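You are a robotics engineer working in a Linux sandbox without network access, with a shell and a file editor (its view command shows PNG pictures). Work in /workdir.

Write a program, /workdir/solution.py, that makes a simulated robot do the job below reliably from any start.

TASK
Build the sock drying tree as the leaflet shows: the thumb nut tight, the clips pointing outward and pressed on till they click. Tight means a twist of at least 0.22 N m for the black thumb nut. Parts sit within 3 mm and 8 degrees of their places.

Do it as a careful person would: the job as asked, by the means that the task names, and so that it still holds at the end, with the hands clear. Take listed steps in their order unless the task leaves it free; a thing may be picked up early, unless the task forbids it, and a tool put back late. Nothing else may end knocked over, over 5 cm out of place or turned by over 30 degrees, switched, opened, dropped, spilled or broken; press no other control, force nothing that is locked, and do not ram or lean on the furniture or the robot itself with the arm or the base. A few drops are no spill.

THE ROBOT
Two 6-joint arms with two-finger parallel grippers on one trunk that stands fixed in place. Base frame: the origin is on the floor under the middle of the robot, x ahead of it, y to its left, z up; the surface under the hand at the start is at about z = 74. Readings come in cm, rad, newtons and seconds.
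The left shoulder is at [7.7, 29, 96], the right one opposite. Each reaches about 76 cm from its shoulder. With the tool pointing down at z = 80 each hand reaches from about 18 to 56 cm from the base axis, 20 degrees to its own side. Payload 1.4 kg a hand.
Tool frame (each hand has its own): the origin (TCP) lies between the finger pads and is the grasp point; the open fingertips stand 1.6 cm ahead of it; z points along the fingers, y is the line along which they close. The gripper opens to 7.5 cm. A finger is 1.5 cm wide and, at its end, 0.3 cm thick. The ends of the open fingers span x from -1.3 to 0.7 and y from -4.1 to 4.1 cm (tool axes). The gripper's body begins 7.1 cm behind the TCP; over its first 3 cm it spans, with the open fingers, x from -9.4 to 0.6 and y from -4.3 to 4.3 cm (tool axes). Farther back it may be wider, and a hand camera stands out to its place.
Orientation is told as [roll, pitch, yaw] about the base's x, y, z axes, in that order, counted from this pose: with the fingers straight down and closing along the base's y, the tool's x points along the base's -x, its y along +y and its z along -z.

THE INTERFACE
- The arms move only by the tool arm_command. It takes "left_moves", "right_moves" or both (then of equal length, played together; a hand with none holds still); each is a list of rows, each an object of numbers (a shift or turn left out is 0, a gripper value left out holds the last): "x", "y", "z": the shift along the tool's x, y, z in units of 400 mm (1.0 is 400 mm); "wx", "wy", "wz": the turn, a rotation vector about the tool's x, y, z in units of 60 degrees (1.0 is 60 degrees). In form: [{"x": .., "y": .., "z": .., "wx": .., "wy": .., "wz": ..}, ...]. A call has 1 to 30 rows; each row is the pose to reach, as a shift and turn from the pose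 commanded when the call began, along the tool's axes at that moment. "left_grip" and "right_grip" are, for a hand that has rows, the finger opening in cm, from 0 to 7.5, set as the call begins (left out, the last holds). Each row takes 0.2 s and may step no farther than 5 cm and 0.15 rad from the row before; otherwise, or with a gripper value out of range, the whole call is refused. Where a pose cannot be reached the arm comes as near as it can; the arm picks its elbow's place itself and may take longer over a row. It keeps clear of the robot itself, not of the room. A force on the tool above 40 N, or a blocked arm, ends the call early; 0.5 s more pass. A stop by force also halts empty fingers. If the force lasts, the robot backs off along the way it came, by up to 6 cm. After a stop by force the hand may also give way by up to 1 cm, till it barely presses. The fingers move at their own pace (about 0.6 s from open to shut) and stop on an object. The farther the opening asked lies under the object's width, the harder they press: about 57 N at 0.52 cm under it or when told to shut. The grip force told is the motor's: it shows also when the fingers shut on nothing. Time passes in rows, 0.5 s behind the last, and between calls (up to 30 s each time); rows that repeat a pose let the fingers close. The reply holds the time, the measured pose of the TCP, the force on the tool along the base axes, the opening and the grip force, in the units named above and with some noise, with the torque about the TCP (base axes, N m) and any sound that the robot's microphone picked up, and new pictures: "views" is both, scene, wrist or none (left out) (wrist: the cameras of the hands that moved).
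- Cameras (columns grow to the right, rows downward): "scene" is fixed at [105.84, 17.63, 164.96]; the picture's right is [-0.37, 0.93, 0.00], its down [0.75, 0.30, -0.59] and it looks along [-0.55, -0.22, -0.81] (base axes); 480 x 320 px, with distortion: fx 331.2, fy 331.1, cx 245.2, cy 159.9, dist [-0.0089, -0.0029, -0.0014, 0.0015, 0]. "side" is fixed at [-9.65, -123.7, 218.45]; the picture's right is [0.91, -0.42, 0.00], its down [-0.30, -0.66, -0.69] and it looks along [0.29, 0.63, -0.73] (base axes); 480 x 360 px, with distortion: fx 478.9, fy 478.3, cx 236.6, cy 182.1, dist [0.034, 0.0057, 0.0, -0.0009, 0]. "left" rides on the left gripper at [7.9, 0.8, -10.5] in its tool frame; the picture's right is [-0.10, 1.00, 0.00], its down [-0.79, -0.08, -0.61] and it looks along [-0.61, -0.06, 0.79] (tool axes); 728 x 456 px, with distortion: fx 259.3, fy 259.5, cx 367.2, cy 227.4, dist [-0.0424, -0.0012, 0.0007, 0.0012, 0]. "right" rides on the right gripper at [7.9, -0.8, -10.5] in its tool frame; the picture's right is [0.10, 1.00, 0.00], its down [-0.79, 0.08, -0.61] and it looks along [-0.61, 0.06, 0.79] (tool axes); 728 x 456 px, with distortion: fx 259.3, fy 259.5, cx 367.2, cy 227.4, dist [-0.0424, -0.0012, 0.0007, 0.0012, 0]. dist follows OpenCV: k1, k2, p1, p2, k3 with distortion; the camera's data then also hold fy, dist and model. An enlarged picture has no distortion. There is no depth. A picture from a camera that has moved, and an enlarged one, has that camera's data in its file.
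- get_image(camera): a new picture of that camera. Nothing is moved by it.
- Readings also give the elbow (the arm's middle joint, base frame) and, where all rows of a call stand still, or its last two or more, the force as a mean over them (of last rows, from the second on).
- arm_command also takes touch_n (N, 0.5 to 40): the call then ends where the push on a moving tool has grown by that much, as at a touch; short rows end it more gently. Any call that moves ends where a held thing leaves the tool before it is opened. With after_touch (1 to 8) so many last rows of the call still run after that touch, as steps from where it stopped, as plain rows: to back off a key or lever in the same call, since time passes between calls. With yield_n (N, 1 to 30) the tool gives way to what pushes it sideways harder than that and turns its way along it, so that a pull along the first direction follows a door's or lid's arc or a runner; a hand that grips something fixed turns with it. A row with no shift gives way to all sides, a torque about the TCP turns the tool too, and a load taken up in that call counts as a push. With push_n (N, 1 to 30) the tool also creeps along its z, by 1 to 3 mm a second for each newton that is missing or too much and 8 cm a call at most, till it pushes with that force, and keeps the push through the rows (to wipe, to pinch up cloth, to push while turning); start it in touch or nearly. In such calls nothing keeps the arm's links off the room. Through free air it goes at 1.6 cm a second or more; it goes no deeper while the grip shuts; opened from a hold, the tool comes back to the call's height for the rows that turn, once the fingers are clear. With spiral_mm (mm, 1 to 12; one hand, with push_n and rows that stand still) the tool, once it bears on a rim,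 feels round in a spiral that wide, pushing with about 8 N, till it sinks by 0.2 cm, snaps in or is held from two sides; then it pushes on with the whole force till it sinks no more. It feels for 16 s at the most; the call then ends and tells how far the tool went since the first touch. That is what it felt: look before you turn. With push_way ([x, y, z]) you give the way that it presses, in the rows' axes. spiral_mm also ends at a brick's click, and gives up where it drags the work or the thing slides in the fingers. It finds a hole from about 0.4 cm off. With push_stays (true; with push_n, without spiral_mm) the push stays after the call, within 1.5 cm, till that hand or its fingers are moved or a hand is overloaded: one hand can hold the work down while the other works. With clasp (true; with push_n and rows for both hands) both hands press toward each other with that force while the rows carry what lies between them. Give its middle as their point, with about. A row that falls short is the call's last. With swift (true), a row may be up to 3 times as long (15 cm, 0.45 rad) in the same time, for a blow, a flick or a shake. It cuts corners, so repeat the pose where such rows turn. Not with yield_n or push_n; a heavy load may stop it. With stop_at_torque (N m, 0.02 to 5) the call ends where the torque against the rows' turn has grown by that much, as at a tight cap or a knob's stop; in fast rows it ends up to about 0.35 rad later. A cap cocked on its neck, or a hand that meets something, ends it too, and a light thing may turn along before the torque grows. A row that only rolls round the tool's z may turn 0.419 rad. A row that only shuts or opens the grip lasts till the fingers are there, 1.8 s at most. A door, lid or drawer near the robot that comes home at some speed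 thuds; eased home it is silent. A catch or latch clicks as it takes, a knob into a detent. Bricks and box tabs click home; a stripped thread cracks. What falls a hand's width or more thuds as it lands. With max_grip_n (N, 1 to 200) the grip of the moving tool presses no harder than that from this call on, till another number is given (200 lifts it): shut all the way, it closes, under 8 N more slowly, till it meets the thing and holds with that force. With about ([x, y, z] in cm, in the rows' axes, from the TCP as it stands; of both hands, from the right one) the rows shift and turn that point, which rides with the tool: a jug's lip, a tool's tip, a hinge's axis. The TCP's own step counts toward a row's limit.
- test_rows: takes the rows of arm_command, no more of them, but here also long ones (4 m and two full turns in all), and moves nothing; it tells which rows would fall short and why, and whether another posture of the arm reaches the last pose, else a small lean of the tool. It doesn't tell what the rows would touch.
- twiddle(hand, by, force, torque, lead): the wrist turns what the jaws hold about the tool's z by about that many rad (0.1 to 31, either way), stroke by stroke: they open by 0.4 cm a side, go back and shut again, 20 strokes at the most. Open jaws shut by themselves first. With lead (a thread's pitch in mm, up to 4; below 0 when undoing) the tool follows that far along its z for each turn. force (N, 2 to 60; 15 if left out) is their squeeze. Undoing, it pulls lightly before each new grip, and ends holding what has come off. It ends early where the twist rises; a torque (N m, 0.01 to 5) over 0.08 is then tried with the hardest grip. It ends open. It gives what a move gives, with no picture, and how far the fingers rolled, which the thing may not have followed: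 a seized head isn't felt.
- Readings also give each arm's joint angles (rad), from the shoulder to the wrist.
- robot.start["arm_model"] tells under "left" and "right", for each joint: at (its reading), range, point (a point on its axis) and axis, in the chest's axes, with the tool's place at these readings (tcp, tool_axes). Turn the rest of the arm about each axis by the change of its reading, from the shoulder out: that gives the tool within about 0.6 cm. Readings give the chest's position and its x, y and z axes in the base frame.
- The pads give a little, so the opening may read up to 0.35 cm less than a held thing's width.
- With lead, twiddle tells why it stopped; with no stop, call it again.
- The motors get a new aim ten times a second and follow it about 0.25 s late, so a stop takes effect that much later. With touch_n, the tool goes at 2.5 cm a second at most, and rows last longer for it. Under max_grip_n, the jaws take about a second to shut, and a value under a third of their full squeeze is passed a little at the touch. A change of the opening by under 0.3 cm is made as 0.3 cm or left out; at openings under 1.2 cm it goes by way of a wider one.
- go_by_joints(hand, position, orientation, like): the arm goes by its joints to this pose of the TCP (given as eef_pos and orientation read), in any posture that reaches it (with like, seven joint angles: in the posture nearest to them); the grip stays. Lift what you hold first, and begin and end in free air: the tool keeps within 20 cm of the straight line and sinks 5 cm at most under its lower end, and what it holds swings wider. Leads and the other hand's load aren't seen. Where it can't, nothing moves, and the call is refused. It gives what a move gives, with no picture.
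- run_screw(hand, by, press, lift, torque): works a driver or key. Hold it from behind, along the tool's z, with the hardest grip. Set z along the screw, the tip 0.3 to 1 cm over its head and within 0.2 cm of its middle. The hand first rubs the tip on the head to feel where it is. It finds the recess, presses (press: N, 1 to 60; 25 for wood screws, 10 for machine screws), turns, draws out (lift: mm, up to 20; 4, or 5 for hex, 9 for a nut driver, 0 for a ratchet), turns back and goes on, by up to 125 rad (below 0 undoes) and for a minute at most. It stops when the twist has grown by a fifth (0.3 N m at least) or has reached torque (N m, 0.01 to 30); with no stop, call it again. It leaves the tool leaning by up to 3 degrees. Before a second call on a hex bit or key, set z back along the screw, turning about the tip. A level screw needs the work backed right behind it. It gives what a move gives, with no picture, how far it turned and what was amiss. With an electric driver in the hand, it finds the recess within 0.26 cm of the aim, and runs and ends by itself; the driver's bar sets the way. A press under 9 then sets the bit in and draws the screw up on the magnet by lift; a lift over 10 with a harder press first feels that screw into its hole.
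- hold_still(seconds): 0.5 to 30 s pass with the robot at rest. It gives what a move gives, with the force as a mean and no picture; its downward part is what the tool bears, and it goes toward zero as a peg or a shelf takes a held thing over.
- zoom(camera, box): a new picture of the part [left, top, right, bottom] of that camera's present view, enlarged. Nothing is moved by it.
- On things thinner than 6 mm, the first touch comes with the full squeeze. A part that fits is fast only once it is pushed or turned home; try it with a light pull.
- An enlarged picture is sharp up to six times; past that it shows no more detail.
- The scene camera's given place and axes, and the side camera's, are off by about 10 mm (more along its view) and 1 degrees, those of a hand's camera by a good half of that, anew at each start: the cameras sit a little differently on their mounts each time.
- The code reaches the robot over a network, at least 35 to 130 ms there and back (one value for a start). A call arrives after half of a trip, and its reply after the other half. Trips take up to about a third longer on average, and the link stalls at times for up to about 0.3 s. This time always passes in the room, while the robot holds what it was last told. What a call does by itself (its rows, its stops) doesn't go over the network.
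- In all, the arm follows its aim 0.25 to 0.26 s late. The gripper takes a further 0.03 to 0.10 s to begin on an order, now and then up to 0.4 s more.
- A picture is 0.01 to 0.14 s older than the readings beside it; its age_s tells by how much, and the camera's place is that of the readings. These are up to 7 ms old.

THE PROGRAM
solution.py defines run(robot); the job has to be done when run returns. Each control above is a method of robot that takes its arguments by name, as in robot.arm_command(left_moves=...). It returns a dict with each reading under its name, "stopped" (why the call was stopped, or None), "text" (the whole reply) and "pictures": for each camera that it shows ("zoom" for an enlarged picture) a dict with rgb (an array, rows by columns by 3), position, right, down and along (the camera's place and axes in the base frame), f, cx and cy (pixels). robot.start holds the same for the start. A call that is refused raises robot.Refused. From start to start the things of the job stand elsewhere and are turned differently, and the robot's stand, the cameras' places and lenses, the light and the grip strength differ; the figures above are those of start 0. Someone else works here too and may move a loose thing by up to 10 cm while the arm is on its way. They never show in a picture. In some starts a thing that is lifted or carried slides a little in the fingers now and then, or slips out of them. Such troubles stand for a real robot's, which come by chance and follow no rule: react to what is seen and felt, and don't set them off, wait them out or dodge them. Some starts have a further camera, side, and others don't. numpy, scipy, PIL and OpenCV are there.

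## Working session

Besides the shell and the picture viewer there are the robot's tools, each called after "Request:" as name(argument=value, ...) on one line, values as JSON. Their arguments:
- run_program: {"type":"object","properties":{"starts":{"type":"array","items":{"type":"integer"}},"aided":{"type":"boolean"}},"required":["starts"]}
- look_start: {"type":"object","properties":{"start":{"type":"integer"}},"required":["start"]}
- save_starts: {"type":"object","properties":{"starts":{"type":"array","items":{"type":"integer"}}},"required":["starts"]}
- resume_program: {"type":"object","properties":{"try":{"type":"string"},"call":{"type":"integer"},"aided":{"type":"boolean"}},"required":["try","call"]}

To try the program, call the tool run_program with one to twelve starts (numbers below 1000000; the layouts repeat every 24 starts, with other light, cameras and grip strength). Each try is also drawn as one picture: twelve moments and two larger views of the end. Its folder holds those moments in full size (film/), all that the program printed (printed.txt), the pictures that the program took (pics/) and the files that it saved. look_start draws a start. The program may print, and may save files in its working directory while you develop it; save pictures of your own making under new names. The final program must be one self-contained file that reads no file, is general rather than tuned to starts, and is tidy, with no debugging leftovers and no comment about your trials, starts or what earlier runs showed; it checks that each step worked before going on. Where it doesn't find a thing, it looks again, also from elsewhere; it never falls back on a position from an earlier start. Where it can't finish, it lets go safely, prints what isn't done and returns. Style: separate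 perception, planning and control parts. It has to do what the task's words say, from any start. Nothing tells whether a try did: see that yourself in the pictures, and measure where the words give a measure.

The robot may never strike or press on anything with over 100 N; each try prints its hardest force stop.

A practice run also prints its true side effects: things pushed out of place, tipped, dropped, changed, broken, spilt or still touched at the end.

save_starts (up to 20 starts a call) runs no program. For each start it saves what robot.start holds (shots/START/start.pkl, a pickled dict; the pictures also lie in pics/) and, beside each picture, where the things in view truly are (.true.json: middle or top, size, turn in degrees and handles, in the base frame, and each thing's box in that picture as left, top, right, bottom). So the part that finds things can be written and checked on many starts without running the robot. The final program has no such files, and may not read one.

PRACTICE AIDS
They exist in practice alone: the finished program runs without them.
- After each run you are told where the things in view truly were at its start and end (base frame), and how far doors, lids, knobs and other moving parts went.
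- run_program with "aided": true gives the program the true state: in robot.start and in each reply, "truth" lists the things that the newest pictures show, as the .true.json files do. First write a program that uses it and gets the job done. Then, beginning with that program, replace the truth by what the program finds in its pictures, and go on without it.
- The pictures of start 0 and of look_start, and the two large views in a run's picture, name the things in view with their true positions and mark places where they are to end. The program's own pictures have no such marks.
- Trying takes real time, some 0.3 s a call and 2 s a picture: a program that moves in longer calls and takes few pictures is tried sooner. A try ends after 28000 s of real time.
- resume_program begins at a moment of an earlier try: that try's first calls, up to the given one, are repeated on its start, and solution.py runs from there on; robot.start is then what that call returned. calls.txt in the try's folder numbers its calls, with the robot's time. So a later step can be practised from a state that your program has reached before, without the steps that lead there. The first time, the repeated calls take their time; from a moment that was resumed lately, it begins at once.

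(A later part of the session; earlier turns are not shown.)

View /workdir/v.png

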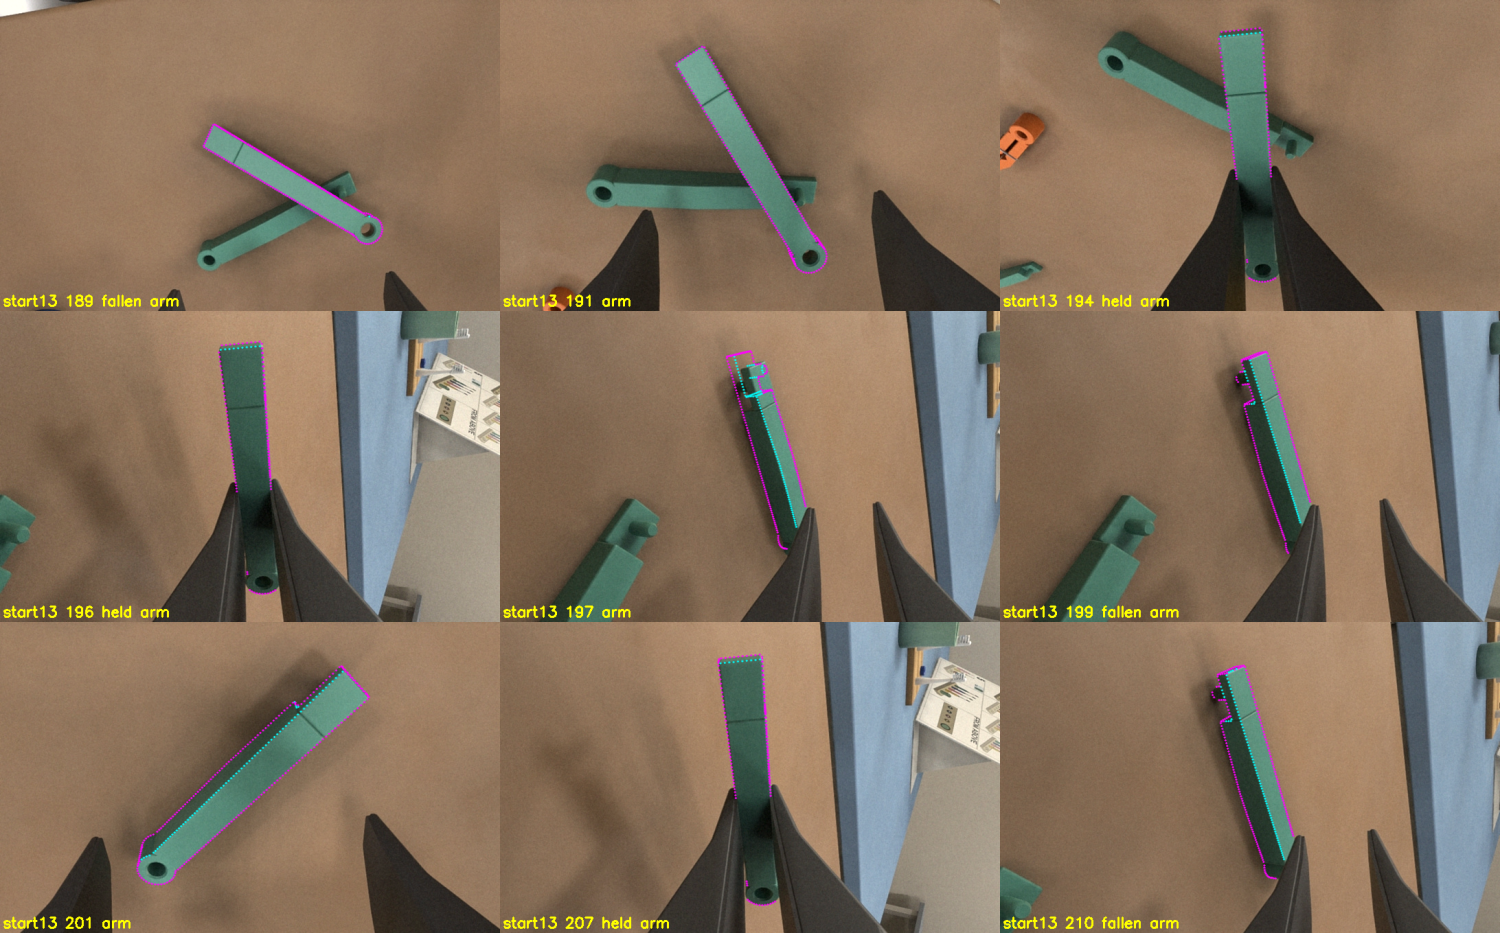

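```bash
cd /workdir && cat src/h_plan.py
```

```text
# ======================================================================================
# Planning: grasps, places to put things down, and ways that keep clear
# ======================================================================================

@dataclass(eq=False)
class Grasp:
    tool: np.ndarray        # in the part's frame
    width: float
    opening: float
    cost: float
    exact: bool = True      # fit for mounting the part, not only for carrying it
    rise: float = 3.5       # length of the straight way down to it
    skew: float = 0.0       # how far the closing fingers turn the part
    margin: float = 0.3     # room that the hand needs

    @classmethod
    def of(cls, held):
        return cls(inverse(held.place), held.width, held.width + 1.5, 0, margin=-0.15)

    @classmethod
    def for_laying(cls, held):
        """Sets a held part down as nearly upright as the hand can above the table; given in the frame of its resting place."""
        kind, balls, found = held.kind, hand_balls(held.width, 1), []
        leans = [(pitch, 0) for pitch in range(-40, 51, 5)] + list(itertools.product((-15, 0, 15), (-62, -40, -20, 20, 40, 62)))
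        for tool in [inverse(held.place)] + [tool_pose((0, 0, 0), 0, pitch * DEG, roll * DEG) for pitch, roll in leans]:
            part = tool @ held.place
            lowest = apply(part, np.vstack(kind.shape.corners))[:, 2].min()
            floor = min(lowest, (apply(tool, balls[:, :3])[:, 2] - balls[:, 3]).min() - 0.1)
            rest = upright((*apply(part, kind.middle)[:2], floor), math.atan2(*part[1::-1, 0])) @ pose((-kind.middle[0], 0, 0))
            found.append(cls(inverse(rest) @ tool, held.width, min(OPEN, held.width + 1.5 - 0.8 * abs(tool[2, 1])),
                             tilt_of(part) / DEG + 30 * (lowest - floor), margin=-0.15))
        return min(found, key=lambda grasp: grasp.cost)

    @cached_property
    def closed(self):
        """The tool in the part's frame once the fingers have turned it."""
        return turned_about(self.tool, (0, 0, PAD), -self.skew * UP)


@dataclass
class Pick:
    hand: "Hand"
    thing: Thing
    grasp: Grasp
    cost: float


def pinch(at, lowest, yaw, pitch, roll=0.0):
    """The tool pose with the pads at a point seen from above and the fingertips at a height."""
    tool = tool_pose((0, 0, 0), yaw, pitch, roll)
    tips = apply(tool, [(x, 0, FINGER_TIP) for x in (-FINGER_FRONT, FINGER_FRONT)])
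    pad = apply(tool, (0, 0, PAD))
    return shifted(tool, (at[0] - pad[0], at[1] - pad[1], lowest - tips[:, 2].min()))


@lru_cache
def grasps_of(kind):
    pitches, yaws, flips = np.arange(-45, 51, 5), np.arange(0, 360, 15) * DEG, (0, math.pi)

    def effort(pitch):
        return ((pitch - 3) / 18) ** 2

    if kind.slender:
        spots, ends, lowest, width = ((3.7, 4.7), (1.6, 6.6), 0.35, 1.16) if kind is ARM else ((1.15,), (1.15, 3.2), 0.25, 1.25)
        found = [Grasp(pinch((x, 0), lowest, flip, pitch * DEG), width, 3.0, effort(pitch) + flip / 4 + 0.1 * k)
                 for k, x in enumerate(spots) for flip in flips for pitch in pitches if -10 <= pitch <= 30]
        return found + [Grasp(pinch((x, 0), 0.25 if abs(skew) < 50 else 0.45, flip + skew * DEG, pitch * DEG), width, 3 + (skew / 32.5) ** 2,
                              effort(pitch) + abs(skew) / 8 + 6 * (abs(skew) > 60) + abs(x - kind.middle[0]) / 2, False, skew=skew * DEG)
                        for x in (kind.middle[0], *ends) for skew in (-68, -55, -40, -20, 0, 20, 40, 55, 68) for flip in flips for pitch in pitches]
    if kind is HUB:
        yaws = yaws[2::4]       # on the flats of its sleeve
    lowest, width, steepest, rise = {STAND: (10.3, 1.57, -1, 9.0), DRIP: (1.2, 2.98, -1, 4.0), HUB: (2.25, 1.8, 25, 4.0),
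                                     CLAMP: (0.72, 3.0, 25, 3.5), NUT: (0.55, 3.35, 0, 3.5)}[kind]
    found = [Grasp(pinch((0, 0), lowest, yaw, pitch * DEG), width, width + 2.2, effort(pitch), 0 <= pitch <= steepest, rise)
             for yaw in yaws for pitch in pitches]
    if kind is DRIP:
        found += [Grasp(upright((0, 0, 0), yaw) @ pinch((0, sign * 5.87), 0.6, 0, pitch * DEG), 0.27, 2.4, 2 * effort(pitch))
                  for yaw in yaws for sign in (1, -1) for pitch in pitches if -5 <= pitch <= 20]
    return found


@lru_cache
def toppled_grasps(kind):
    """Grasps on a part that lies on its side or back. Those from which it can be laid down more upright cost less."""
    if kind.slender:
        middle = np.array([kind.middle[0], 0, kind.height / 2])
        return [Grasp(pose(middle, (roll * DEG, 0, 0)) @ pinch((share * kind.length, 0), -0.1, flip, pitch * DEG), 1.25, 3.0,
                      abs(pitch) / 8 + 3 * abs(share), False)
                for roll in (90, 180, 270) for share in (-0.2, 0, 0.2) for flip in (0, math.pi) for pitch in range(-30, 41, 10)]
    height, width = {NUT: (1.2, 3.35), CLAMP: (0.2, 5.6)}.get(kind, (0, 0))
    return [Grasp(tool_pose(height * UP, yaw * DEG, pitch * DEG) @ pose((0, 0, -PAD)), width, min(OPEN, width + 2.2), abs(pitch) / 5, False)
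            for yaw in range(0, 360, 15) for pitch in range(-175, 181, 5) if width]


class Planner:
    TRAVEL_MARGIN, RELEASE = 2.0, 0.8
    CANOPY = {STAND: 1.0, DRIP: 1.0, HUB: 1.0, ARM: 11.8, CLAMP: 11.8, NUT: 11.8, CLIP: 16.0}  # tree's radius at that step

    def __init__(self, world, hands):
        self.world, self.hands = world, hands
        self.site = None        # the stand's place to be, while it is not yet there
        self.setbacks = []      # hands and tool poses at which a step has failed since the last part was mounted
        self.random = np.random.default_rng(0)

    def obstacles(self, hand, without=()):
        blocks = BODY + [block(pose((14, -42 * hand.side, 0)), 89, 140, 0, 22, 17)]
        if self.world.table is None:
            return blocks + [block(pose((60, 0, 0)), 0, TABLE + STUD_TOP, 0, 40, 90), block(pose((80, 0, 0)), 0, 106, 0, 20, 90)]
        blocks += leaflet_blocks(self.world.table.leaflet)
        return blocks + [each for thing in self.world.things if thing not in without for each in thing.kind.blocks(thing.place)]

    def future_tree(self, kind):
        if self.site is None:
            return []
        return STAND.blocks(self.site) + [block(self.site, POST_TOP, POST_TOP + 2.5, self.CANOPY[kind])]

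    def corridor(self):
        """The strip of table over which the stand will slide."""
        if self.site is None:
            return []
        start, end = self.world.loose(STAND)[0].place[:3, 3], self.site[:3, 3]
        return [block(upright((start + end) / 2, math.atan2(*(end - start)[1::-1])), 0, 5, 8.0, apart(start, end) / 2)]

    @staticmethod
    def clearance(tools, balls, blocks):
        """For each tool pose, the least room between the balls and the blocks or the table."""
        centres = balls[:, :3] @ tools[:, :3, :3].swapaxes(1, 2) + tools[:, None, :3, 3]
        room = np.minimum(distances(centres, blocks).min(-1), centres[..., 2] - TABLE + 0.15)
        return (room - balls[:, 3]).min(-1)

    @staticmethod
    def balls(hand, opening, held=None):
        balls = hand_balls(round(opening, 1), hand.side)
        return np.vstack([balls, np.c_[apply(held.place, held.kind.probes), np.zeros(len(held.kind.probes))]]) if held else balls

    def strain(self, hand, tools, reserve=0.08):
        """Grows as the postures for these poses come near the arm's limits; infinite beyond them."""
        q = posture(tools, hand.side) - self.world.errors[hand.name][:6]
        room = np.minimum(q - JOINT_LOW, JOINT_HIGH - q)
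        cost = (np.maximum(0.4 - room, 0) ** 2).sum(-1) * 20 + 0.2 * q[..., 5] ** 2
        return np.where((room > reserve).all(-1), cost, np.inf)

    def _line_strain(self, hand, tools, rise):
        """The strain on the way up from each of the poses. Poses like those of setbacks count for more, or are barred."""
        failed = sum((np.linalg.norm(tools[..., :2, 3] - tool[:2, 3], axis=-1) < 2.5) & ((tools * tool)[..., :3, :3].sum((-1, -2)) > 2.93)
                     for name, tool in self.setbacks if name == hand.name)
        strain = np.maximum(self.strain(hand, tools), self.strain(hand, shifted(tools, np.multiply.outer(rise, UP))))
        return strain + np.where(failed < 2, 1.5 * failed, np.inf)

    def _line_room(self, hand, tool, rise, opening, blocks):
        tools = np.array([shifted(tool, height * UP) for height in np.linspace(0, rise, 2 + int(rise / 1.5))])
        return self.clearance(tools, self.balls(hand, opening), blocks).min()

    def still_free(self, pick):
        hand, grasp, tool = pick.hand, pick.grasp, pick.thing.place @ pick.grasp.tool
        room = self._line_room(hand, tool, grasp.rise, grasp.opening, self.obstacles(hand, [pick.thing]))
        return self.strain(hand, tool, 0.03) < np.inf and room > grasp.margin - 0.3

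    def has_room(self, hand, tool):
        """Whether the open hand can go to this pose."""
        return self.strain(hand, tool) < np.inf and self._line_room(hand, tool, 0, OPEN, self.obstacles(hand)) > self.TRAVEL_MARGIN

    def picks(self, hand, kind, place, grasps, blocks):
        """The strain of each of the grasps that can be had on a part at a place."""
        strains = self._line_strain(hand, place @ np.array([grasp.tool for grasp in grasps]), [grasp.rise for grasp in grasps])
        return {grasp: strain for grasp, strain in zip(grasps, strains)
                if strain < np.inf and self._line_room(hand, place @ grasp.tool, grasp.rise, grasp.opening, blocks) > grasp.margin}

    def best_seat(self, hand, seats, grasp, blocks):
        """The least straining seat, with that strain, that a part held in this way can be put on."""
        rise = seats[0].gates[0] + 1.0
        strains = self._line_strain(hand, np.array([seat.place for seat in seats]) @ grasp.tool, rise)
        for k in np.argsort(strains)[:6]:
            if strains[k] < np.inf and self._line_room(hand, seats[k].place @ grasp.tool, rise, grasp.width + self.RELEASE, blocks) > grasp.margin:
                return seats[k], strains[k]
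        return None, np.inf

    def tree_obstacles(self, hand, kind):
        """What the hand has to keep clear of while it mounts a part."""
        return self.obstacles(hand, self.world.mounted({CLIP: ARM, NUT: CLAMP}.get(kind)))

    def mountings(self, kind):
        """For each hand, the grasps with which it can mount the part, each with the strain of that."""
        grasps, found = [grasp for grasp in grasps_of(kind) if grasp.exact], {}
        seats = self.world.free_seats(kind)
        for hand in self.hands:
            blocks = self.tree_obstacles(hand, kind)
            strains = {grasp: self.best_seat(hand, seats, grasp, blocks)[1] if seats else 0.0 for grasp in grasps}
            found[hand] = {grasp: strain for grasp, strain in strains.items() if strain < np.inf}
        return found

    def direct(self, things, mountings):
        """The best way to take one of the things straight to a seat."""
        found = [Pick(hand, thing, grasp, strain + 2 * options[grasp] + 2 * grasp.cost)
                 for hand, options in mountings.items() if options for thing in things
                 for grasp, strain in self.picks(hand, thing.kind, thing.place, list(options), self.obstacles(hand, [thing])).items()]
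        return min(found, key=lambda pick: pick.cost, default=None)

    def rescue(self, thing):
        """The least bad way to take a part that lies askew or hemmed in; the fingers may brush its neighbours."""
        grasps, found = grasps_of(thing.kind) if tilt_of(thing.place) < 45 * DEG else toppled_grasps(thing.kind), []
        for hand, grasp in itertools.product(self.hands, grasps):
            tool = thing.place @ grasp.tool
            if tool[2, 2] < -0.55 and (strain := self._line_strain(hand, tool, grasp.rise)) < np.inf:
                found.append(Pick(hand, thing, grasp, strain + grasp.cost + 5 * abs(tool[2, 1]) + 5 * (1 + tool[2, 2])))
        blocks, best = {hand: self.obstacles(hand, [thing]) for hand in self.hands}, None
        for pick, narrower in itertools.product(found, (0, 0.8)):
            hand, grasp = pick.hand, replace(pick.grasp, opening=pick.grasp.opening - narrower * (not pick.grasp.skew))
            room = min(grasp.margin, self._line_room(hand, thing.place @ grasp.tool, grasp.rise, grasp.opening, blocks[hand]))
            cost = pick.cost + 3 * narrower - 15 * room
            if room > -0.7 and (best is None or cost < best.cost):
                best = Pick(hand, thing, replace(grasp, margin=room), cost)
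        return best

    def in_the_path(self, thing):
        return thing.kind is not STAND and distances(apply(thing.place, thing.kind.probes), self.corridor()).min() < 1.5

    def in_the_way(self, thing):
        """Whether a part lies in the stand's path, or out of reach once the tree stands."""
        if self.in_the_path(thing):
            return True
        gone = [thing] + self.world.loose(STAND)
        for hand in self.hands:
            picks = self.picks(hand, thing.kind, thing.place, grasps_of(thing.kind), self.obstacles(hand, gone) + self.future_tree(thing.kind))
            if sum(strain + grasp.cost < 5 for grasp, strain in picks.items()) >= 3:
                return False
        return apart(thing.middle, self.site[:3, 3]) < 32

    def free_places(self, kind, without):
        """Places on the table with room for a part."""
        yaws = np.arange(0, 360, 20) * DEG
        spots = np.array([(x, y, TABLE) for x in np.arange(24, 62, 3.0) for y in np.arange(-66, 67, 3.0)])
        turns = np.array([upright((0, 0, 0), yaw) @ pose((-kind.middle[0], 0, 0)) for yaw in yaws])
        places = shifted(np.tile(turns, (len(spots), 1, 1)), np.repeat(spots, len(turns), 0))
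        outline = kind.probes[ConvexHull(kind.probes[:, :2]).vertices]
        points = np.vstack([outline, kind.middle]) @ places[:, :3, :3].swapaxes(1, 2) + places[:, None, :3, 3]
        room = distances(points, self.obstacles(self.hands[0], without) + self.corridor()).min((1, 2))
        room = np.minimum(room, self.world.table.from_edge(points).min(1) - 0.5)
        return places[room > 2.8], room[room > 2.8]

    def staging(self, thing, mountings):
        """The best way to take a part so as to lay it down where it can be taken for mounting."""
        picks = []
        for hand in self.hands:
            strains = self.picks(hand, thing.kind, thing.place, grasps_of(thing.kind), self.obstacles(hand, [thing]))
            picks += sorted((Pick(hand, thing, grasp, strain + grasp.cost) for grasp, strain in strains.items()), key=lambda pick: pick.cost)[:12]
        return self.resting_place(thing, picks, mountings)[0]

    def resting_place(self, thing, picks, mountings=None):
        """The best of the picks for laying the part down, and the place for that: one that serves the mountings."""
        kind, ways = thing.kind, []
        places, room = self.free_places(kind, [thing])
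        blocks = {hand: self.obstacles(hand, [thing]) for hand in self.hands}
        onward = np.maximum(5 - room, 0) * 0.5 + (self._onward_costs(kind, places, mountings) if mountings else 0)
        onward += np.linalg.norm(places[:, :2, 3] - thing.place[:2, 3], axis=1) / 25
        for pick in picks:
            costs = pick.cost + self._line_strain(pick.hand, places @ pick.grasp.closed, pick.grasp.rise) + onward
            ways += [(costs[k], pick, k) for k in np.argsort(costs)[:400] if costs[k] < np.inf]

        @lru_cache(maxsize=None)
        def serves(k):
            return not mountings or any(self.picks(hand, kind, places[k], list(options), blocks[hand] + self.future_tree(kind))
                                        for hand, options in mountings.items() if options)

        for cost, pick, k in sorted(ways, key=lambda way: way[0]):
            hand, grasp = pick.hand, pick.grasp
            if self._line_room(hand, places[k] @ grasp.closed, grasp.rise, grasp.opening, blocks[hand]) > grasp.margin and serves(k):
                return Pick(hand, thing, grasp, cost), places[k]
        return None, None

    def _onward_costs(self, kind, places, mountings):
        costs = np.full(len(places), np.inf)
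        for hand, options in mountings.items():
            for grasp in sorted(options, key=lambda each: each.cost + options[each])[:40]:
                costs = np.minimum(costs, self.strain(hand, places @ grasp.tool) + grasp.cost + options[grasp])
        tree = self.world.mounted(STAND)[0].place if self.site is None else self.site
        middles = places[:, :3, :3] @ kind.middle + places[:, :3, 3]
        return costs + np.maximum(self.CANOPY[kind] + 13 - np.linalg.norm(middles[:, :2] - tree[:2, 3], axis=1), 0)

    def drag(self, stand):
        """How to take the stand by its post, and the place as near to its site as that hand can slide it."""
        way = self.site[:3, 3] - stand.place[:3, 3]
        for share in (1, 0.75, 0.5, 0.3):
            goals = np.array([shifted(stand.place @ upright((0, 0, 0), yaw * DEG), share * way) for yaw in range(-40, 41, 10)])
            found = []
            for hand in self.hands:
                blocks = self.obstacles(hand, [stand])
                for grasp, strain in self.picks(hand, STAND, stand.place, grasps_of(STAND), self.obstacles(hand)).items():
                    costs = strain + 0.3 * grasp.cost + self._line_strain(hand, goals @ grasp.tool, grasp.rise) + np.abs(np.linspace(-1, 1, 9))
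                    if costs.min() < np.inf and self._line_room(hand, goals[costs.argmin()] @ grasp.tool, grasp.rise, grasp.opening, blocks) > 0:
                        found.append((Pick(hand, stand, grasp, costs.min()), goals[costs.argmin()]))
            if found:
                return min(found, key=lambda each: each[0].cost)
        return None, None

    def lookouts(self, point, hands, distances):
        """Hands and tool poses, the best first and all from different sides, that show a point between the open fingers."""
        found = []
        for hand in hands:
            bearing = math.atan2(*(point - shoulder(hand.side))[1::-1])
            tools = np.array([tool_pose(point, bearing + yaw * DEG, pitch * DEG) @ pose((0, 0, -distance))
                              for yaw in range(-90, 91, 15) for pitch in (0, 10, 20, 30, 45) for distance in distances])
            costs = self.strain(hand, tools) + np.linalg.norm(tools[:, :3, 3] - point, axis=1) / 10 + 3 * (1 + tools[:, 2, 2])
            costs[self.clearance(tools, self.balls(hand, OPEN), self.obstacles(hand)) < self.TRAVEL_MARGIN] = np.inf
            found += [(cost, hand, tool) for cost, tool in zip(costs, tools) if cost < np.inf]
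        chosen = []
        for _, hand, tool in sorted(found, key=lambda each: each[0]):
            if all(tool[:3, 1] @ other[:3, 1] < math.cos(25 * DEG) for _, other in chosen):
                chosen.append((hand, tool))
        return chosen

    def ground_under(self, point):
        """Where something that falls from this point would land first: in the tree or on the table."""
        hubs = [hub for hub in self.world.mounted(HUB) if apart(hub.middle, point) < 10 and point[2] > hub.middle[2] - 2]
        return np.array([*point[:2], hubs[0].middle[2] + 2 if hubs else TABLE])

    def stroke(self, nut):
        """The hand that can turn the nut farthest in one go, its grasp at the start of that, and the angle."""
        grasps, axis, found = [grasp for grasp in grasps_of(NUT) if grasp.exact], upright(nut.place[:3, 3]), []
        angles = np.arange(0, 230, 10) * DEG
        turned = np.array([axis @ upright((0, 0, 0), -angle) for angle in angles])
        for hand in self.hands:
            blocks = self.obstacles(hand, [nut, nut.seat.anchor])
            for grasp in self.picks(hand, NUT, axis, grasps, blocks):
                tools = turned @ grasp.tool
                free = (self.strain(hand, tools) < 3) & (self.clearance(tools, self.balls(hand, grasp.opening), blocks) > 0.3)
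                found.append((hand, grasp, angles[max(np.cumprod(free).sum() - 1, 0)]))
        return max(found, key=lambda each: each[2], default=(None, None, 0))

    def way_out(self, hand, least=0.0):
        """The pose straight above the tool at which the hand and its load are clear, as far as the arm reaches."""
        heights = np.arange(0, 20, 0.5)
        tools = shifted(np.tile(hand.tool, (len(heights), 1, 1)), heights[:, None] * UP)
        count = 1 + np.cumprod(self.strain(hand, tools[1:], 0.0) < np.inf).sum()
        room = self.clearance(tools, self.balls(hand, hand.width, hand.held), self.obstacles(hand))
        return tools[(np.minimum(room, 1.5) + 2 * np.minimum(heights, least) - 0.01 * heights)[:count].argmax()]

    def depth_below(self, hand):
        """How far the hand can sink before it or its load meets something."""
        depths = np.arange(0, 30, 0.25)
        tools = shifted(np.tile(hand.tool, (len(depths), 1, 1)), -depths[:, None] * UP)
        free = self.clearance(tools, self.balls(hand, hand.width, hand.held), self.obstacles(hand)) > 0.2
        return depths[np.argmin(free & np.isfinite(posture(tools, hand.side)).all(1))]

    def viewpoint(self, hand, eyes, entry, anchor):
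        """A tool pose near the entry from which the anchor shows well past the hand and its load."""
        tools = np.array([shifted(entry, entry[:3, :2] @ (back, aside) * (1, 1, 0) + up * UP) for back in (-3, 0, 3, 6)
                          for aside in (-13, -8, -4, 0, 4, 8, 13) for up in (0.5, 3)])
        usable = (self.strain(hand, tools) < np.inf) & (self.clearance(tools, self.balls(hand, hand.width, hand.held), self.obstacles(hand)) > 1.0)
        points = apply(anchor.place, anchor.kind.probes)

        def worth(tool):
            lens = eyes.lens(hand, tool)
            shown = lens.shows(lens.pixels(points)) & lens.unhidden(points, eyes.blockers(hand, anchor, tool))
            return shown.mean() - 0.03 * norm(tool[:3, 3] - entry[:3, 3])

        return max(tools[usable], key=worth, default=entry)

    def route(self, hand, goal):
        """Postures from where the hand is to the goal posture, with as much room to spare as can be had."""
        return next((way for share in (1, 0.6, 0.35) if (way := self._route(hand, goal, share * self.TRAVEL_MARGIN))), None)

    def _route(self, hand, goal, margin):
        balls, blocks = self.balls(hand, max(hand.width, hand.opening), hand.held), np.array(self.obstacles(hand))
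        errors = self.world.joint_errors(hand.name, hand.q)
        ends = np.array([hand.q, goal])
        end_tools = forward(ends + errors, hand.side)
        end_room = self.clearance(end_tools, balls, blocks)

        def free(postures):
            tools = forward(postures + errors, hand.side)
            gone = np.linalg.norm(tools[:, None, :3, 3] - end_tools[:, :3, 3], axis=-1)
            return self.clearance(tools, balls, blocks) > np.minimum(margin, (end_room + 0.1 * margin * gone - 0.15).min(1))

        def open_between(a, b):
            return free(np.linspace(a, b, 3 + int(np.abs(b - a) @ (45, 45, 30, 25, 20, 12) / 1.5))).all()

        if open_between(*ends):
            return list(ends)
        lifted = posture(np.array([shifted(tool, h * UP) for tool in end_tools for h in (2, 5, 9, 14, 19)]), hand.side) - errors
        for scatter, count in ((0.2, 120), (0.35, 200), (0.5, 300)):
            noise = self.random.normal(0, scatter, (count, 6)) * (0.8, 1, 1, 0.6, 0.2, 0.8) - (0, 0.6 * scatter, 0, 0, 0, 0)
            noise[:, 3] -= noise[:, 1] + noise[:, 2]
            nodes = np.vstack([lifted, ends[0] + self.random.uniform(-0.1, 1.1, (count, 1)) * (ends[1] - ends[0]) + noise])
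            nodes = nodes[((nodes > JOINT_LOW + 0.06) & (nodes < JOINT_HIGH - 0.06)).all(1)]
            nodes = np.vstack([ends, nodes[free(nodes)]])
            way = self._shortest(nodes, forward(nodes, hand.side), open_between)
            if way:
                return way
        return None

    @staticmethod
    def _shortest(nodes, tools, open_between):
        """From the first node to the second; a link is only checked once the shortest way runs over it."""
        marks = np.c_[tools[:, :3, 3], 12 * tools[:, :3, 2], 6 * tools[:, :3, 0]]
        lengths, checked = np.linalg.norm(marks[:, None] - marks, axis=-1) + 1, set()
        for _ in range(500):
            before = dijkstra(lengths, indices=0, return_predecessors=True)[1]
            way = [1]
            while way[-1] > 0:
                way.append(before[way[-1]])
            if way[-1] < 0:
                return None
            for a, b in zip(way, way[1:]):
                if (a, b) not in checked and not open_between(nodes[a], nodes[b]):
                    lengths[a, b] = lengths[b, a] = np.inf
                    break
                checked.add((a, b))
            else:
                return list(nodes[way[::-1]])
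        return None
```

```bash
cd /workdir && grep -E '##|fallen' runs/029_start13/dbg/log.txt | awk '$1>=1161' | grep -v checkpoint | cut -c1-200 | head -70; grep -E 'fallen (clip|thumb|clamp)' runs/029_start13/dbg/log.txt | cut -c1-200; awk '$1>=615 && $1<=621 || $1>=897 && $1<=903' runs/029_start13/dbg/log.txt | cut -c1-200
```

```text
1161 fit 539 fallen arm OK seen 31.8 out 0.98 det 0.99 col 0.91 at [43.16 46.34 75.41] yaw -33.3 tilt 179.6 d [ 5.8   1.11 22.42] [178.63   1.64 -19.4 ]
1161 ## SETTLED missing [] askew ['arm']
1161 ## SCENARIO clip on clip
1161 ## grasp clip right [ 39.13 -32.94  74.6 ] cost 0 pitch 5.0 skew 0.0
1168 ## gripped 1.25 of 1.25
1171 ## DROP at [ 49.42 -41.09  82.6 ]
1181 ## grasp arm left [39.06 46.18 74.71] cost -4.468 pitch 180.0 skew 0.0
1188 ## gripped 1.1 of 1.25
1190 ## put down arm [39.  45.  74.7] 180.0
1200 fit 554 fallen arm OK seen 31.3 out 0.97 det 0.97 col 0.93 at [43.14 46.28 75.41] yaw -7.1 tilt 179.5 d [ 6.91  0.54 22.45] [178.37  -7.64 -19.5 ]
1204 ## grasp arm left [39.   46.41 74.71] cost -4.464 pitch 180.0 skew 0.0
1213 ## gripped 1.11 of 1.25
1215 ## put down arm [39.  45.  74.7] 180.0
1225 fit 564 fallen arm OK seen 32.4 out 0.98 det 0.98 col 0.91 at [43.16 46.6  75.4 ] yaw -29.7 tilt 179.5 d [ 6.35  1.48 22.37] [178.48   7.43 -19.55]
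1229 ## grasp arm left [39.05 46.38 74.72] cost -4.476 pitch 180.0 skew 0.0
1237 ## gripped 1.1 of 1.25
1239 ## put down arm [39.  45.  74.7] 180.0
1249 fit 574 fallen arm OK seen 31.7 out 0.96 det 0.97 col 0.92 at [43.07 46.57 75.41] yaw -45.1 tilt 179.5 d [ 6.61  1.25 22.45] [178.5    9.46 -19.51]
1253 ## grasp arm left [38.94 46.3  74.71] cost -4.476 pitch 180.0 skew 0.0
1259 ## gripped 1.1 of 1.25
1261 ## put down arm [39.  45.  74.7] 180.0
1271 fit 584 fallen arm OK seen 31.6 out 0.98 det 0.98 col 0.94 at [42.95 45.91 75.39] yaw -18.5 tilt 179.5 d [ 0.68  0.79 22.27] [178.65  -2.79 -19.59]
1275 ## grasp arm left [38.85 45.9  74.73] cost -4.465 pitch 180.0 skew 0.0
1282 ## gripped 1.1 of 1.25
1284 ## put down arm [39.  45.  74.7] 180.0
1294 fit 594 fallen arm OK seen 29.5 out 0.98 det 0.98 col 0.89 at [43.07 46.13 75.47] yaw 4.0 tilt 179.8 d [ 7.52  0.21 23.1 ] [178.36  -8.46 -19.04]
1298 ## grasp arm left [38.94 46.27 74.73] cost -4.465 pitch 180.0 skew 0.0
1307 ## gripped 1.1 of 1.25
1309 ## put down arm [39.  45.  74.7] 180.0
1319 fit 604 fallen arm OK seen 30.6 out 0.97 det 0.96 col 0.93 at [43.19 46.21 75.48] yaw -56.6 tilt 179.8 d [ 7.34  0.82 23.2 ] [178.42  -9.48 -19.08]
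1323 ## grasp arm left [39.06 46.36 74.75] cost -4.458 pitch 180.0 skew 0.0
1330 ## gripped 1.1 of 1.25
1332 ## put down arm [39.  45.  74.7] 180.0
1342 fit 614 fallen arm OK seen 31.4 out 0.98 det 0.99 col 0.94 at [43.12 46.02 75.39] yaw -5.7 tilt 179.5 d [ 0.84  0.24 22.24] [178.55  -3.53 -19.54]
1346 ## grasp arm left [39.03 46.   74.73] cost -4.465 pitch 180.0 skew 0.0
1355 ## gripped 1.09 of 1.25
1356 ## reply stopped in row 5 (left hand): the held thing left the tool; the commanded pose is now the measured one ['stopped in row 5 (left hand): the held thing left the tool; the commanded pose is
1356 ## TROUBLE the arm slipped out of the left hand ['settle_down', 'rescue', 'take', 'glide', 'follow', '_send']
1362 ## SETTLED missing [] askew []
1362 ## SCENARIO nut on side
1362 ## grasp thumb nut right [ 73.15 -27.1   75.17] cost 0 pitch 45.0 skew 0.0
1370 ## gripped 3.26 of 3.35
1373 ## DROP at [ 39.11 -24.27  77.5 ]
1378 ## SETTLED missing [] askew []
1378 ## SCENARIO clamp on arm
1378 ## grasp clamp collar left [46.15 12.07 74.6 ] cost 0 pitch 5.0 skew 0.0
1387 ## gripped 2.82 of 3.0
1390 ## DROP at [39.42 44.72 82.62]
1395 ## SETTLED missing [] askew []
1395 ## SCENARIO arm on hub
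1395 ## grasp arm left [56.61 15.21 74.7 ] cost 0 pitch 15.0 skew 0.0
1403 ## gripped 1.1 of 1.16
1406 ## DROP at [39.77 -4.05 92.74]
1407 ## reply None ['heard: thud']
1414 fit 637 fallen arm OK seen 41.2 out 0.72 det 0.65 col 0.85 at [45.05 -6.71 79.92] yaw -7.0 tilt 124.6 d [-40.3   48.61  60.53] [124.23 -21.07 -66.37]
1415 fit 638 fallen arm BAD seen 35.3 out 0.59 det 0.53 col 0.54 at [ 42.69 -15.94  86.8 ] yaw 102.5 tilt 42.2 d [ 16.98 -14.68  -1.3 ] [-23.19 -43.86 -10.56]
1423 fit 643 fallen arm OK seen 23.6 out 0.99 det 0.99 col 0.97 at [ 49.78 -10.35  74.72] yaw 110.6 tilt 90.9 d [ 6.38 16.89  8.56] [ 20.65 -88.9   -8.75]
1427 ## grasp arm right [47.69 -6.42 74.71] cost -0.693 pitch 90.0 skew 0.0
1431 fit 649 fallen arm OK seen 35.3 out 0.94 det 0.95 col 0.99 at [ 49.83 -10.05  74.87] yaw 111.2 tilt 97.6 d [ 7.8   0.44 16.99] [ 24.26 -94.72  -9.43]
1431 ## TROUBLE the arm is not as it was seen ['settle_down', 'rescue', 'take', 'approach']
1435 fit 652 fallen arm OK seen 22.2 out 0.98 det 0.98 col 0.99 at [ 50.02 -10.19  74.56] yaw 113.7 tilt 103.2 d [ 9.08 -1.34 15.06] [  24.34 -100.92   -8.15]
1435 ## TROUBLE the arm is not as it was seen ['settle_down', 'rescue']
1440 ## grasp arm right [47.9  -6.46 74.49] cost 2.704 pitch 90.0 skew 0.0
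1450 ## gripped 1.36 of 1.25
1452 ## put down arm [ 57.  -30.   74.7] -80.0
1463 fit 662 fallen arm OK seen 36.5 out 0.96 det 0.97 col 0.99 at [ 55.52 -25.82  74.66] yaw -81.3 tilt 89.7 d [-7.    1.36 14.94] [ -5.97  89.58 -10.23]
1467 ## grasp arm right [ 56.97 -29.78  74.63] cost -3.775 pitch 90.0 skew 0.0
1477 ## gripped 1.3 of 1.25
1479 ## put down arm [ 57.  -30.   74.7] -80.0
1489 fit 672 fallen arm OK seen 32.0 out 0.86 det 0.90 col 0.98 at [ 56.01 -26.33  74.65] yaw -78.6 tilt 90.0 d [-6.31  0.69 14.9 ] [-7.98 89.87 -9.38]
1621 fit 727 fallen clip BAD seen 0.0 out 0.00 det 0.00 col 0.00 at [42.73 -1.41 74.12] yaw -40.2 tilt 90.4 d [-44.4   29.99  -1.57] [ 71.69  93.95 118.38]
1622 fit 728 fallen clip OK seen 23.4 out 1.00 det 0.95 col 0.98 at [39.76  2.1  87.67] yaw 142.7 tilt 89.6 d [9.89 0.94 3.27] [ 69.62 -55.71 -11.82]
1627 fit 732 fallen clip OK seen 22.9 out 0.98 det 0.95 col 0.99 at [36.37  4.5  87.57] yaw -36.6 tilt 88.4 d [-31.39  28.68  10.18] [  56.16  107.76 -123.68]
 615 move l [53.35 42.89 78.76] miss [-1.6 -8.7 -6.1 14.6  7.1  9.9] F [-0.5  0.2  0.6] T [-0.02  0.02  0.04] w 1.1
 615 ## DROP at [54.05 42.13 78.36]
 617 move l [50.74 45.46 79.57] miss [ -0.6  19.6  -9.1  -3.7   2.6 -10.9] F [-0.7 -0.1 -1.4] T [0.06 0.   0.04] w 3.2
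 617 ## checkpoint 617 sim 1093 real 876
 618 move l [50.86 45.54 79.61] miss [-0.5  0.4 -4.1 -2.   2.9 -4.9] F [ 0.5  1.1 -1.2] T [0.01 0.01 0.  ] w 3.2
 619 move l [52.29 41.67 84.92] miss [ 1.3  2.9 -9.   4.5 -3.2 -4.3] F [-2.5  0.2 -0.4] T [ 0.03 -0.05 -0.01] w 7.45
 620 glance 307 ['arm', 'arm', 'clip']
 621 fit 308 new arm OK seen 44.2 out 0.97 det 0.95 col 0.98 at [54.88 47.13 73.98] yaw -135.3 tilt 0.1 d [59.24 57.73 -0.19] [  -0.12    0.02 -179.25]
 621 ## checkpoint 621 sim 1097 real 880
 897 move r [ 42.03 -49.7   78.33] miss [ 0.3  0.6 -1.4  0.6  7.3 -1.2] F [ 0.3  0.7 -0.3] T [ 0.04 -0.01 -0.01] w 1.23
 897 ## DROP at [ 42.26 -51.09  77.78]
 899 move r [ 41.78 -45.96  79.35] miss [ -1.5   8.9  -1.  -15.3   7.   -6. ] F [-2.2 -1.1 -0.9] T [0.05 0.01 0.03] w 3.23
 899 ## checkpoint 899 sim 1660 real 1282
 900 move r [ 41.8  -46.02  79.33] miss [-1.7  0.7 -1.1 -1.6  0.2  0.9] F [-0.9 -0.5  1.1] T [-0.02 -0.04  0.  ] w 3.23
 901 move r [ 42.35 -51.21  84.99] miss [-0.5  0.6 -1.8 -4.  -0.6 -5.2] F [-1.1  2.   0.1] T [-0.03 -0.02  0.05] w 7.5
 902 glance 424 ['clip', 'clip']
 903 fit 425 new clip OK seen 30.2 out 0.99 det 0.96 col 0.99 at [ 44.48 -51.43  73.92] yaw -173.2 tilt 0.1 d [42.95  4.87 -0.79] [  -0.12    0.07 -178.54]
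 903 ## checkpoint 903 sim 1665 real 1285
```

```bash
cd /workdir && cat src/d_robot.py src/i_hand.py
```

```text
# ======================================================================================
# The robot's build: kinematics, and the hand's shape for seeing and for keeping clear
# ======================================================================================

SIDES = {"left": 1, "right": -1}
SHOULDER = np.array([6.0, 30.0, 96.0])
SHOULDER_OFFSET, UPPER_ARM, FOREARM, WRIST, ELBOW_BEND = 2.0, 26.4, 25.22, 7.39, 0.2402
TOOL_OFFSET = np.array([4.4, 0.0, 16.63])
JOINT_LOW = np.array([-2.58, -1.536, 0.42, -1.536, -1.536, -2.059])
JOINT_HIGH = np.array([2.58, 2.059, 3.054, 1.536, 1.536, 2.059])
JOINT_AXES = ((2, 1), (1, 1), (1, 1), (1, 1), (0, -1), (2, 1))      # axis of the link's frame, sense
STIFFNESS = np.array([80.0, 75.0, 80.0, 14.0, 10.0, 10.0])          # N m a rad
FRICTION_LAG = np.array([3, 8, 6.5, 3.5, 4.5, 5.5]) * 1e-3          # how far a moving joint trails its aim
LINK_WEIGHTS = ((1, (0, 0, 13), 15.0), (2, (0, 0, 12.6), 10.0), (4, (0, 0, 0), 8.5), (6, (-4.4, 0, -9), 7.0))
BODY = [block(pose(), 0, 160, 7), block(pose((5.3, 0, 0)), 83, 89, 0, 12, 46),     # trunk, beam, shoulders
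        *(block(pose((6, 30 * side, 0)), 89, 100, 7.5) for side in SIDES.values())]

OPEN, FINGER_FRONT, FINGER_TIP, PAD = 7.5, 0.62, 1.62, 1.1
FINGER_SECTIONS = ((FINGER_TIP, -0.55, 0.3), (0.38, -1.67, 0.505), (-1.06, -2.55, 0.754), (-4.96, -5.75, 2.38),
                   (-7.1, -9.4, 2.8))                               # z, x of the back, thickness


def shoulder(side):
    return SHOULDER * (1, side, 1)


def within_reach(point):
    return min(apart(point, shoulder(side)) for side in SIDES.values()) < 80


def link_frames(q, side):
    """Frames of the six joints and of the tool, for one posture or an array of them."""
    q = np.asarray(q, float) + (0, 0, -ELBOW_BEND, ELBOW_BEND, 0, 0)
    origins = (shoulder(side), (SHOULDER_OFFSET, 0, 0), UPPER_ARM * UP, FOREARM * UP, WRIST * UP, (0, 0, 0))
    frames, frame = [], np.eye(4)
    for k, (axis, sense) in enumerate(JOINT_AXES):
        step = np.broadcast_to(pose(origins[k]), q.shape[:-1] + (4, 4)).copy()
        i, j, angle = (axis + 1) % 3, (axis + 2) % 3, sense * q[..., k]
        step[..., i, i] = step[..., j, j] = np.cos(angle)
        step[..., j, i], step[..., i, j] = np.sin(angle), -np.sin(angle)
        frame = frame @ step
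        frames.append(frame)
    return frames + [frame @ pose(TOOL_OFFSET)]


def forward(q, side):
    return link_frames(q, side)[-1]


def posture(tool, side):
    """Joint angles for one tool pose or an array of them; NaN where the arm is too short."""
    x, z = tool[..., :3, 0], tool[..., :3, 2]
    wrist = tool[..., :3, 3] - tool[..., :3, :3] @ TOOL_OFFSET - shoulder(side)
    swing = np.arctan2(wrist[..., 1], wrist[..., 0])
    out = np.stack([np.cos(swing), np.sin(swing), 0 * swing], -1)
    pitch = np.arctan2((z * out).sum(-1), z[..., 2]) % (2 * math.pi)
    ahead = (wrist * out).sum(-1) - SHOULDER_OFFSET - WRIST * np.sin(pitch)
    above = wrist[..., 2] - WRIST * np.cos(pitch)
    cosine = (ahead ** 2 + above ** 2 - UPPER_ARM ** 2 - FOREARM ** 2) / (2 * UPPER_ARM * FOREARM)
    bend = np.arccos(np.where(np.abs(cosine) < 1, cosine, np.nan))
    lean = np.arctan2(ahead, above) - np.arctan2(FOREARM * np.sin(bend), UPPER_ARM + FOREARM * np.cos(bend))
    sideways = np.arcsin(np.clip((z * np.cross(UP, out)).sum(-1), -1, 1))
    x_unrolled = out * np.cos(pitch)[..., None] - UP * np.sin(pitch)[..., None]
    roll = np.arctan2((x * np.cross(z, x_unrolled)).sum(-1), (x * x_unrolled).sum(-1))
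    return np.stack([swing, lean, bend + ELBOW_BEND, pitch - lean - bend - ELBOW_BEND, sideways, roll], -1)


def jacobian(q, side, point):
    """How a point that rides with the tool shifts and turns with each joint."""
    frames = link_frames(q, side)
    axes = np.array([sense * frame[:3, axis] for frame, (axis, sense) in zip(frames, JOINT_AXES)])
    levers = point - np.array([frame[:3, 3] for frame in frames[:6]])
    return np.vstack([np.cross(axes, levers).T, axes.T])


def weight_torques(q, side):
    frames, torques = link_frames(q, side), np.zeros(6)
    for link, centre, weight in LINK_WEIGHTS:
        torques -= weight / 100 * jacobian(q, side, apply(frames[link], centre))[2] * (np.arange(6) <= link)
    return torques


@lru_cache(maxsize=32)
def hand_shape(opening):
    shape = Shape("dark", 0.12)
    for sign in (1, -1):
        slices = [[(x, sign * (opening / 2 + y), z) for x in (FINGER_FRONT, back) for y in (thickness, 0)]
                  for z, back, thickness in FINGER_SECTIONS]
        for low, high in zip(slices, slices[1:]):
            shape.hull(low + high)
        shape.path([corners[0] for corners in slices[:4]])
        shape.path([corners[3] for corners in slices[:3]])
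        shape.line(*[(FINGER_FRONT, sign * (opening / 2 + y), FINGER_TIP) for y in (0.02, 0.22)])
    shape.prism([(x, y) for x in (-9.4, 0.7) for y in (-6.5, 6.5)], -18, -5.7)
    return shape


@lru_cache(maxsize=32)
def hand_balls(opening, side):
    """Centres and radii of balls that cover the hand and its camera, in the tool frame."""
    balls = []
    z, back, thickness = np.array(FINGER_SECTIONS[::-1]).T
    for level in (FINGER_TIP, 0.7, -0.5, -1.8, -3.1, -4.4, -5.7):
        rear, outer = np.interp(level, z, back), np.interp(level, z, thickness)
        for x in np.linspace(rear, FINGER_FRONT, 2 + int(-rear / 1.5)):
            balls += [(x, sign * (opening / 2 + outer), level, 0.0) for sign in (1, -1)]
    wide = max(3.2, opening / 2 + 1.3)
    balls += [(x, y, -8.4, 1.8) for x in (-0.6, -3.1, -5.6, -8.1) for y in np.linspace(-wide, wide, 4)]
    balls += [(-4.4, 0, -11.5, 3.8), (-4.4, 0, -16.6, 5.0), (-4.4, 0, -21, 9.5)]
    balls += [(x, 0.5 * side, -12.2, 1.5) for x in (0.5, 2.8, 5.1)] + [(8.5, 0.8 * side, -11.3, 2.2)]
    return np.array(balls)


# ======================================================================================
# Control: one arm with its gripper
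# ======================================================================================

class Trouble(Exception):
    """A step went wrong in a way that another try may mend."""

    def __init__(self, message, lost_near=None):
        super().__init__(message)
        self.lost_near = lost_near


@dataclass
class Held:
    kind: Kind
    width: float
    expected: np.ndarray    # its place in the tool frame, as it was taken or first measured
    place: np.ndarray       # and as last seen
    measured: bool = False


class Hand:
    """Moves the true tool pose.

    The joints are soft and stick: each trails its aim by its friction and by a bias that is learnt. For fine
    moves the aim is shaken, less and less, which leaves the joints in the middle of their friction's range.
    """

    SHAKE = np.array([10, 27, -22, 15, -12, 12]) * 1e-3

    def __init__(self, robot, world, name):
        self.robot, self.world, self.name, self.side = robot, world, name, SIDES[name]
        self.held, self.q, self.heard = None, posture(self.read_tool(robot.start, name), self.side), ""
        self.given_mount = world.mounts[name]
        self._note(robot.start)
        self.aim, self.opening, self.aim_known = self.q.copy(), self.width, True
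        self.bias = np.zeros(6)

    @staticmethod
    def read_tool(reply, name):
        return pose(reply[name + "_eef_pos"], Rotation.from_euler("xyz", reply[name + "_orientation"]).as_rotvec()) @ FINGERS_DOWN

    @property
    def tool(self):
        return self.world.tool(self.name, self.q)

    @property
    def load(self):
        """The place of the held part."""
        return self.tool @ self.held.place

    def _note_tool(self, reading):
        q = posture(reading, self.side)
        if np.isfinite(q).all():
            self.world.arm_moved(self.name, np.abs(q - self.q).max())
            self.q = q

    def note_camera(self, reading):
        self._note_tool(reading @ inverse(self.given_mount))

    def _note(self, reply):
        self._note_tool(self.read_tool(reply, self.name))
        self.width, self.torque = reply[self.name + "_grip_width"], np.array(reply[self.name + "_torque"])
        self.force = np.array(reply.get(self.name + "_mean force", reply[self.name + "_force"]))  # dev
        self.heard += "".join(line for line in reply["text"].splitlines() if line.startswith("heard"))

    def _call(self, control, **arguments):
        DEV.call()  # dev
        try:
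            reply = control(**arguments)
        except self.robot.Refused as refusal:
            raise Trouble(f"the {self.name} arm refused a move: {refusal}") from refusal
        self._note(reply)
        DEV.reply(self, reply)  # dev
        return reply

    def _send(self, aims, opening):
        """Plays a list of aims, with rows added where they lie too far apart."""
        rows, last, options = [], self.aim, {}
        for aim in aims:
            step = between(forward(last, self.side), forward(aim, self.side))
            rows += list(np.linspace(last, aim, 2 + int(max(norm(step[:3]) / 4.2, norm(step[3:]) / 0.135)))[1:])
            last = aim
        if opening is not None:
            self.opening = options[self.name + "_grip"] = float(opening)
        for first in range(0, len(rows), 30):
            chunk = np.clip(rows[first:first + 30], JOINT_LOW - (0, 0, 0.1, 0, 0, 0), JOINT_HIGH)
            steps = inverse(forward(self.aim, self.side)) @ forward(chunk, self.side)
            moves = [dict(zip(("x", "y", "z", "wx", "wy", "wz"), np.r_[T[:3, 3] / 40, turn_of(T) / (60 * DEG)].tolist())) for T in steps]
            reply = self._call(self.robot.arm_command, **{self.name + "_moves": moves}, **options)
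            self.aim = chunk[-1]
            stop = reply["stopped"] or "out of reach" * ("out of reach" in reply["text"])
            if stop:
                self.aim, self.aim_known = self.q.copy(), False
            if self.held and ("left the tool" in stop or self.width < 0.4 * self.held.width - 0.02):
                name, point, self.held = self.held.kind.name, apply(self.load, self.held.kind.middle), None
                raise Trouble(f"the {name} slipped out of the {self.name} hand", point)
            if stop:
                raise Trouble(f"the {self.name} arm was stopped: {stop}")

    def readings_for(self, tool):
        true = posture(tool, self.side)
        if not np.isfinite(true).all():
            raise Trouble(f"the {self.name} arm can't reach a pose")
        return true - self.world.joint_errors(self.name, true)

    def _push_offset(self, q, force):
        """The part of the aim that makes the tool push with a force."""
        return jacobian(q, self.side, forward(q, self.side)[:3, 3])[:3].T @ force / 100 / STIFFNESS

    def follow(self, postures, opening=None, force=None, learn=0.25, shake=None):
        """Takes the readings through the postures, pushing with a force if one is given."""
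        aims, passed, sense = [], self.q, np.zeros(6)
        for k, q in enumerate(postures):
            moving = np.abs(q - passed) > 2e-3
            sense, passed = np.where(moving, np.sign(q - passed), sense), np.where(moving, q, passed)
            aim = q + self.bias + (sense * FRICTION_LAG if shake is None else (-1) ** k * shake[k] * self.SHAKE)
            aims.append(aim if force is None else aim + self._push_offset(q, force))
        self._send(aims, opening)
        DEV.follow(self, postures[-1], shake)  # dev
        if force is None and self.aim_known:
            self.bias += learn * np.clip(postures[-1] - self.q, -0.015, 0.015)

    def travel(self, corners, opening=None):
        pace, postures = 2.2 if self.held else 3.4, []
        for a, b in zip(corners, corners[1:]):
            step = between(forward(a, self.side), forward(b, self.side))
            postures += list(np.linspace(a, b, 2 + int(max(norm(step[:3]) / pace, norm(step[3:]) / 0.11)))[1:])
        before = postures[-2] if len(postures) > 1 else corners[0]
        self.follow(postures[:-1] + [before + share * (postures[-1] - before) for share in (0.6, 0.9, 1)], opening)

    def glide(self, goal, pace=0.5, start=None, **options):
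        """Takes the tool along a straight line."""
        start = self.tool if start is None else start
        step = between(start, goal)
        count = 1 + int(max(norm(step[:3]) / pace, norm(step[3:]) / 0.08))
        self.follow([self.readings_for(nudged(start, step * k / count)) for k in range(1, count + 1)], **options)

    def ease(self, goal, start=None, rows=28, **options):
        """A short and exact straight move."""
        start = self.tool if start is None else start
        step, shares = between(start, goal), np.linspace(0, 1, rows)
        postures = [self.readings_for(nudged(start, step * min(1, share / 0.65))) for share in shares]
        self.follow(postures, shake=np.r_[np.linspace(1, 0.12, rows - 1), 0], **options)

    def swing(self, axis, hold, first, last, **options):
        """Takes the tool, whose pose is given in an upright frame, round that frame's axis from one angle to another."""
        angles = np.linspace(first, last, 2 + int(abs(last - first) / 0.131))[1:]
        self.follow([self.readings_for(axis @ upright((0, 0, 0), angle) @ hold) for angle in angles], **options)

    def settle(self, goal, point, tolerance):
        """Brings a point of the tool to its place in the goal pose."""
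        for _ in range(4):
            self.ease(goal, learn=0.6)
            miss = apply(goal, point) - apply(self.tool, point)
            DEV.note("settle", miss * 10, between(self.tool, goal)[3:] / DEG)  # dev
            if norm(miss * (1, 1, 0.5)) < tolerance:
                break

    def grip(self, opening):
        """Opens or shuts the fingers with the arm slack where it is."""
        rows = 2 + int(abs(opening - self.width) / 2.5)
        self._send([self.q + self.bias] * rows, opening)

    def reset_aim(self):
        """A stop of either arm leaves the aim unknown; this sets it anew. The hand must be in free air."""
        tool = forward(self.q, self.side)
        angles = Rotation.from_matrix((tool @ FINGERS_DOWN)[:3, :3]).as_euler("xyz")
        aim = self.q.copy()
        self._call(self.robot.go_by_joints, hand=self.name, position=tool[:3, 3].tolist(), orientation=angles.tolist())
        self.aim, self.aim_known = aim, True
```

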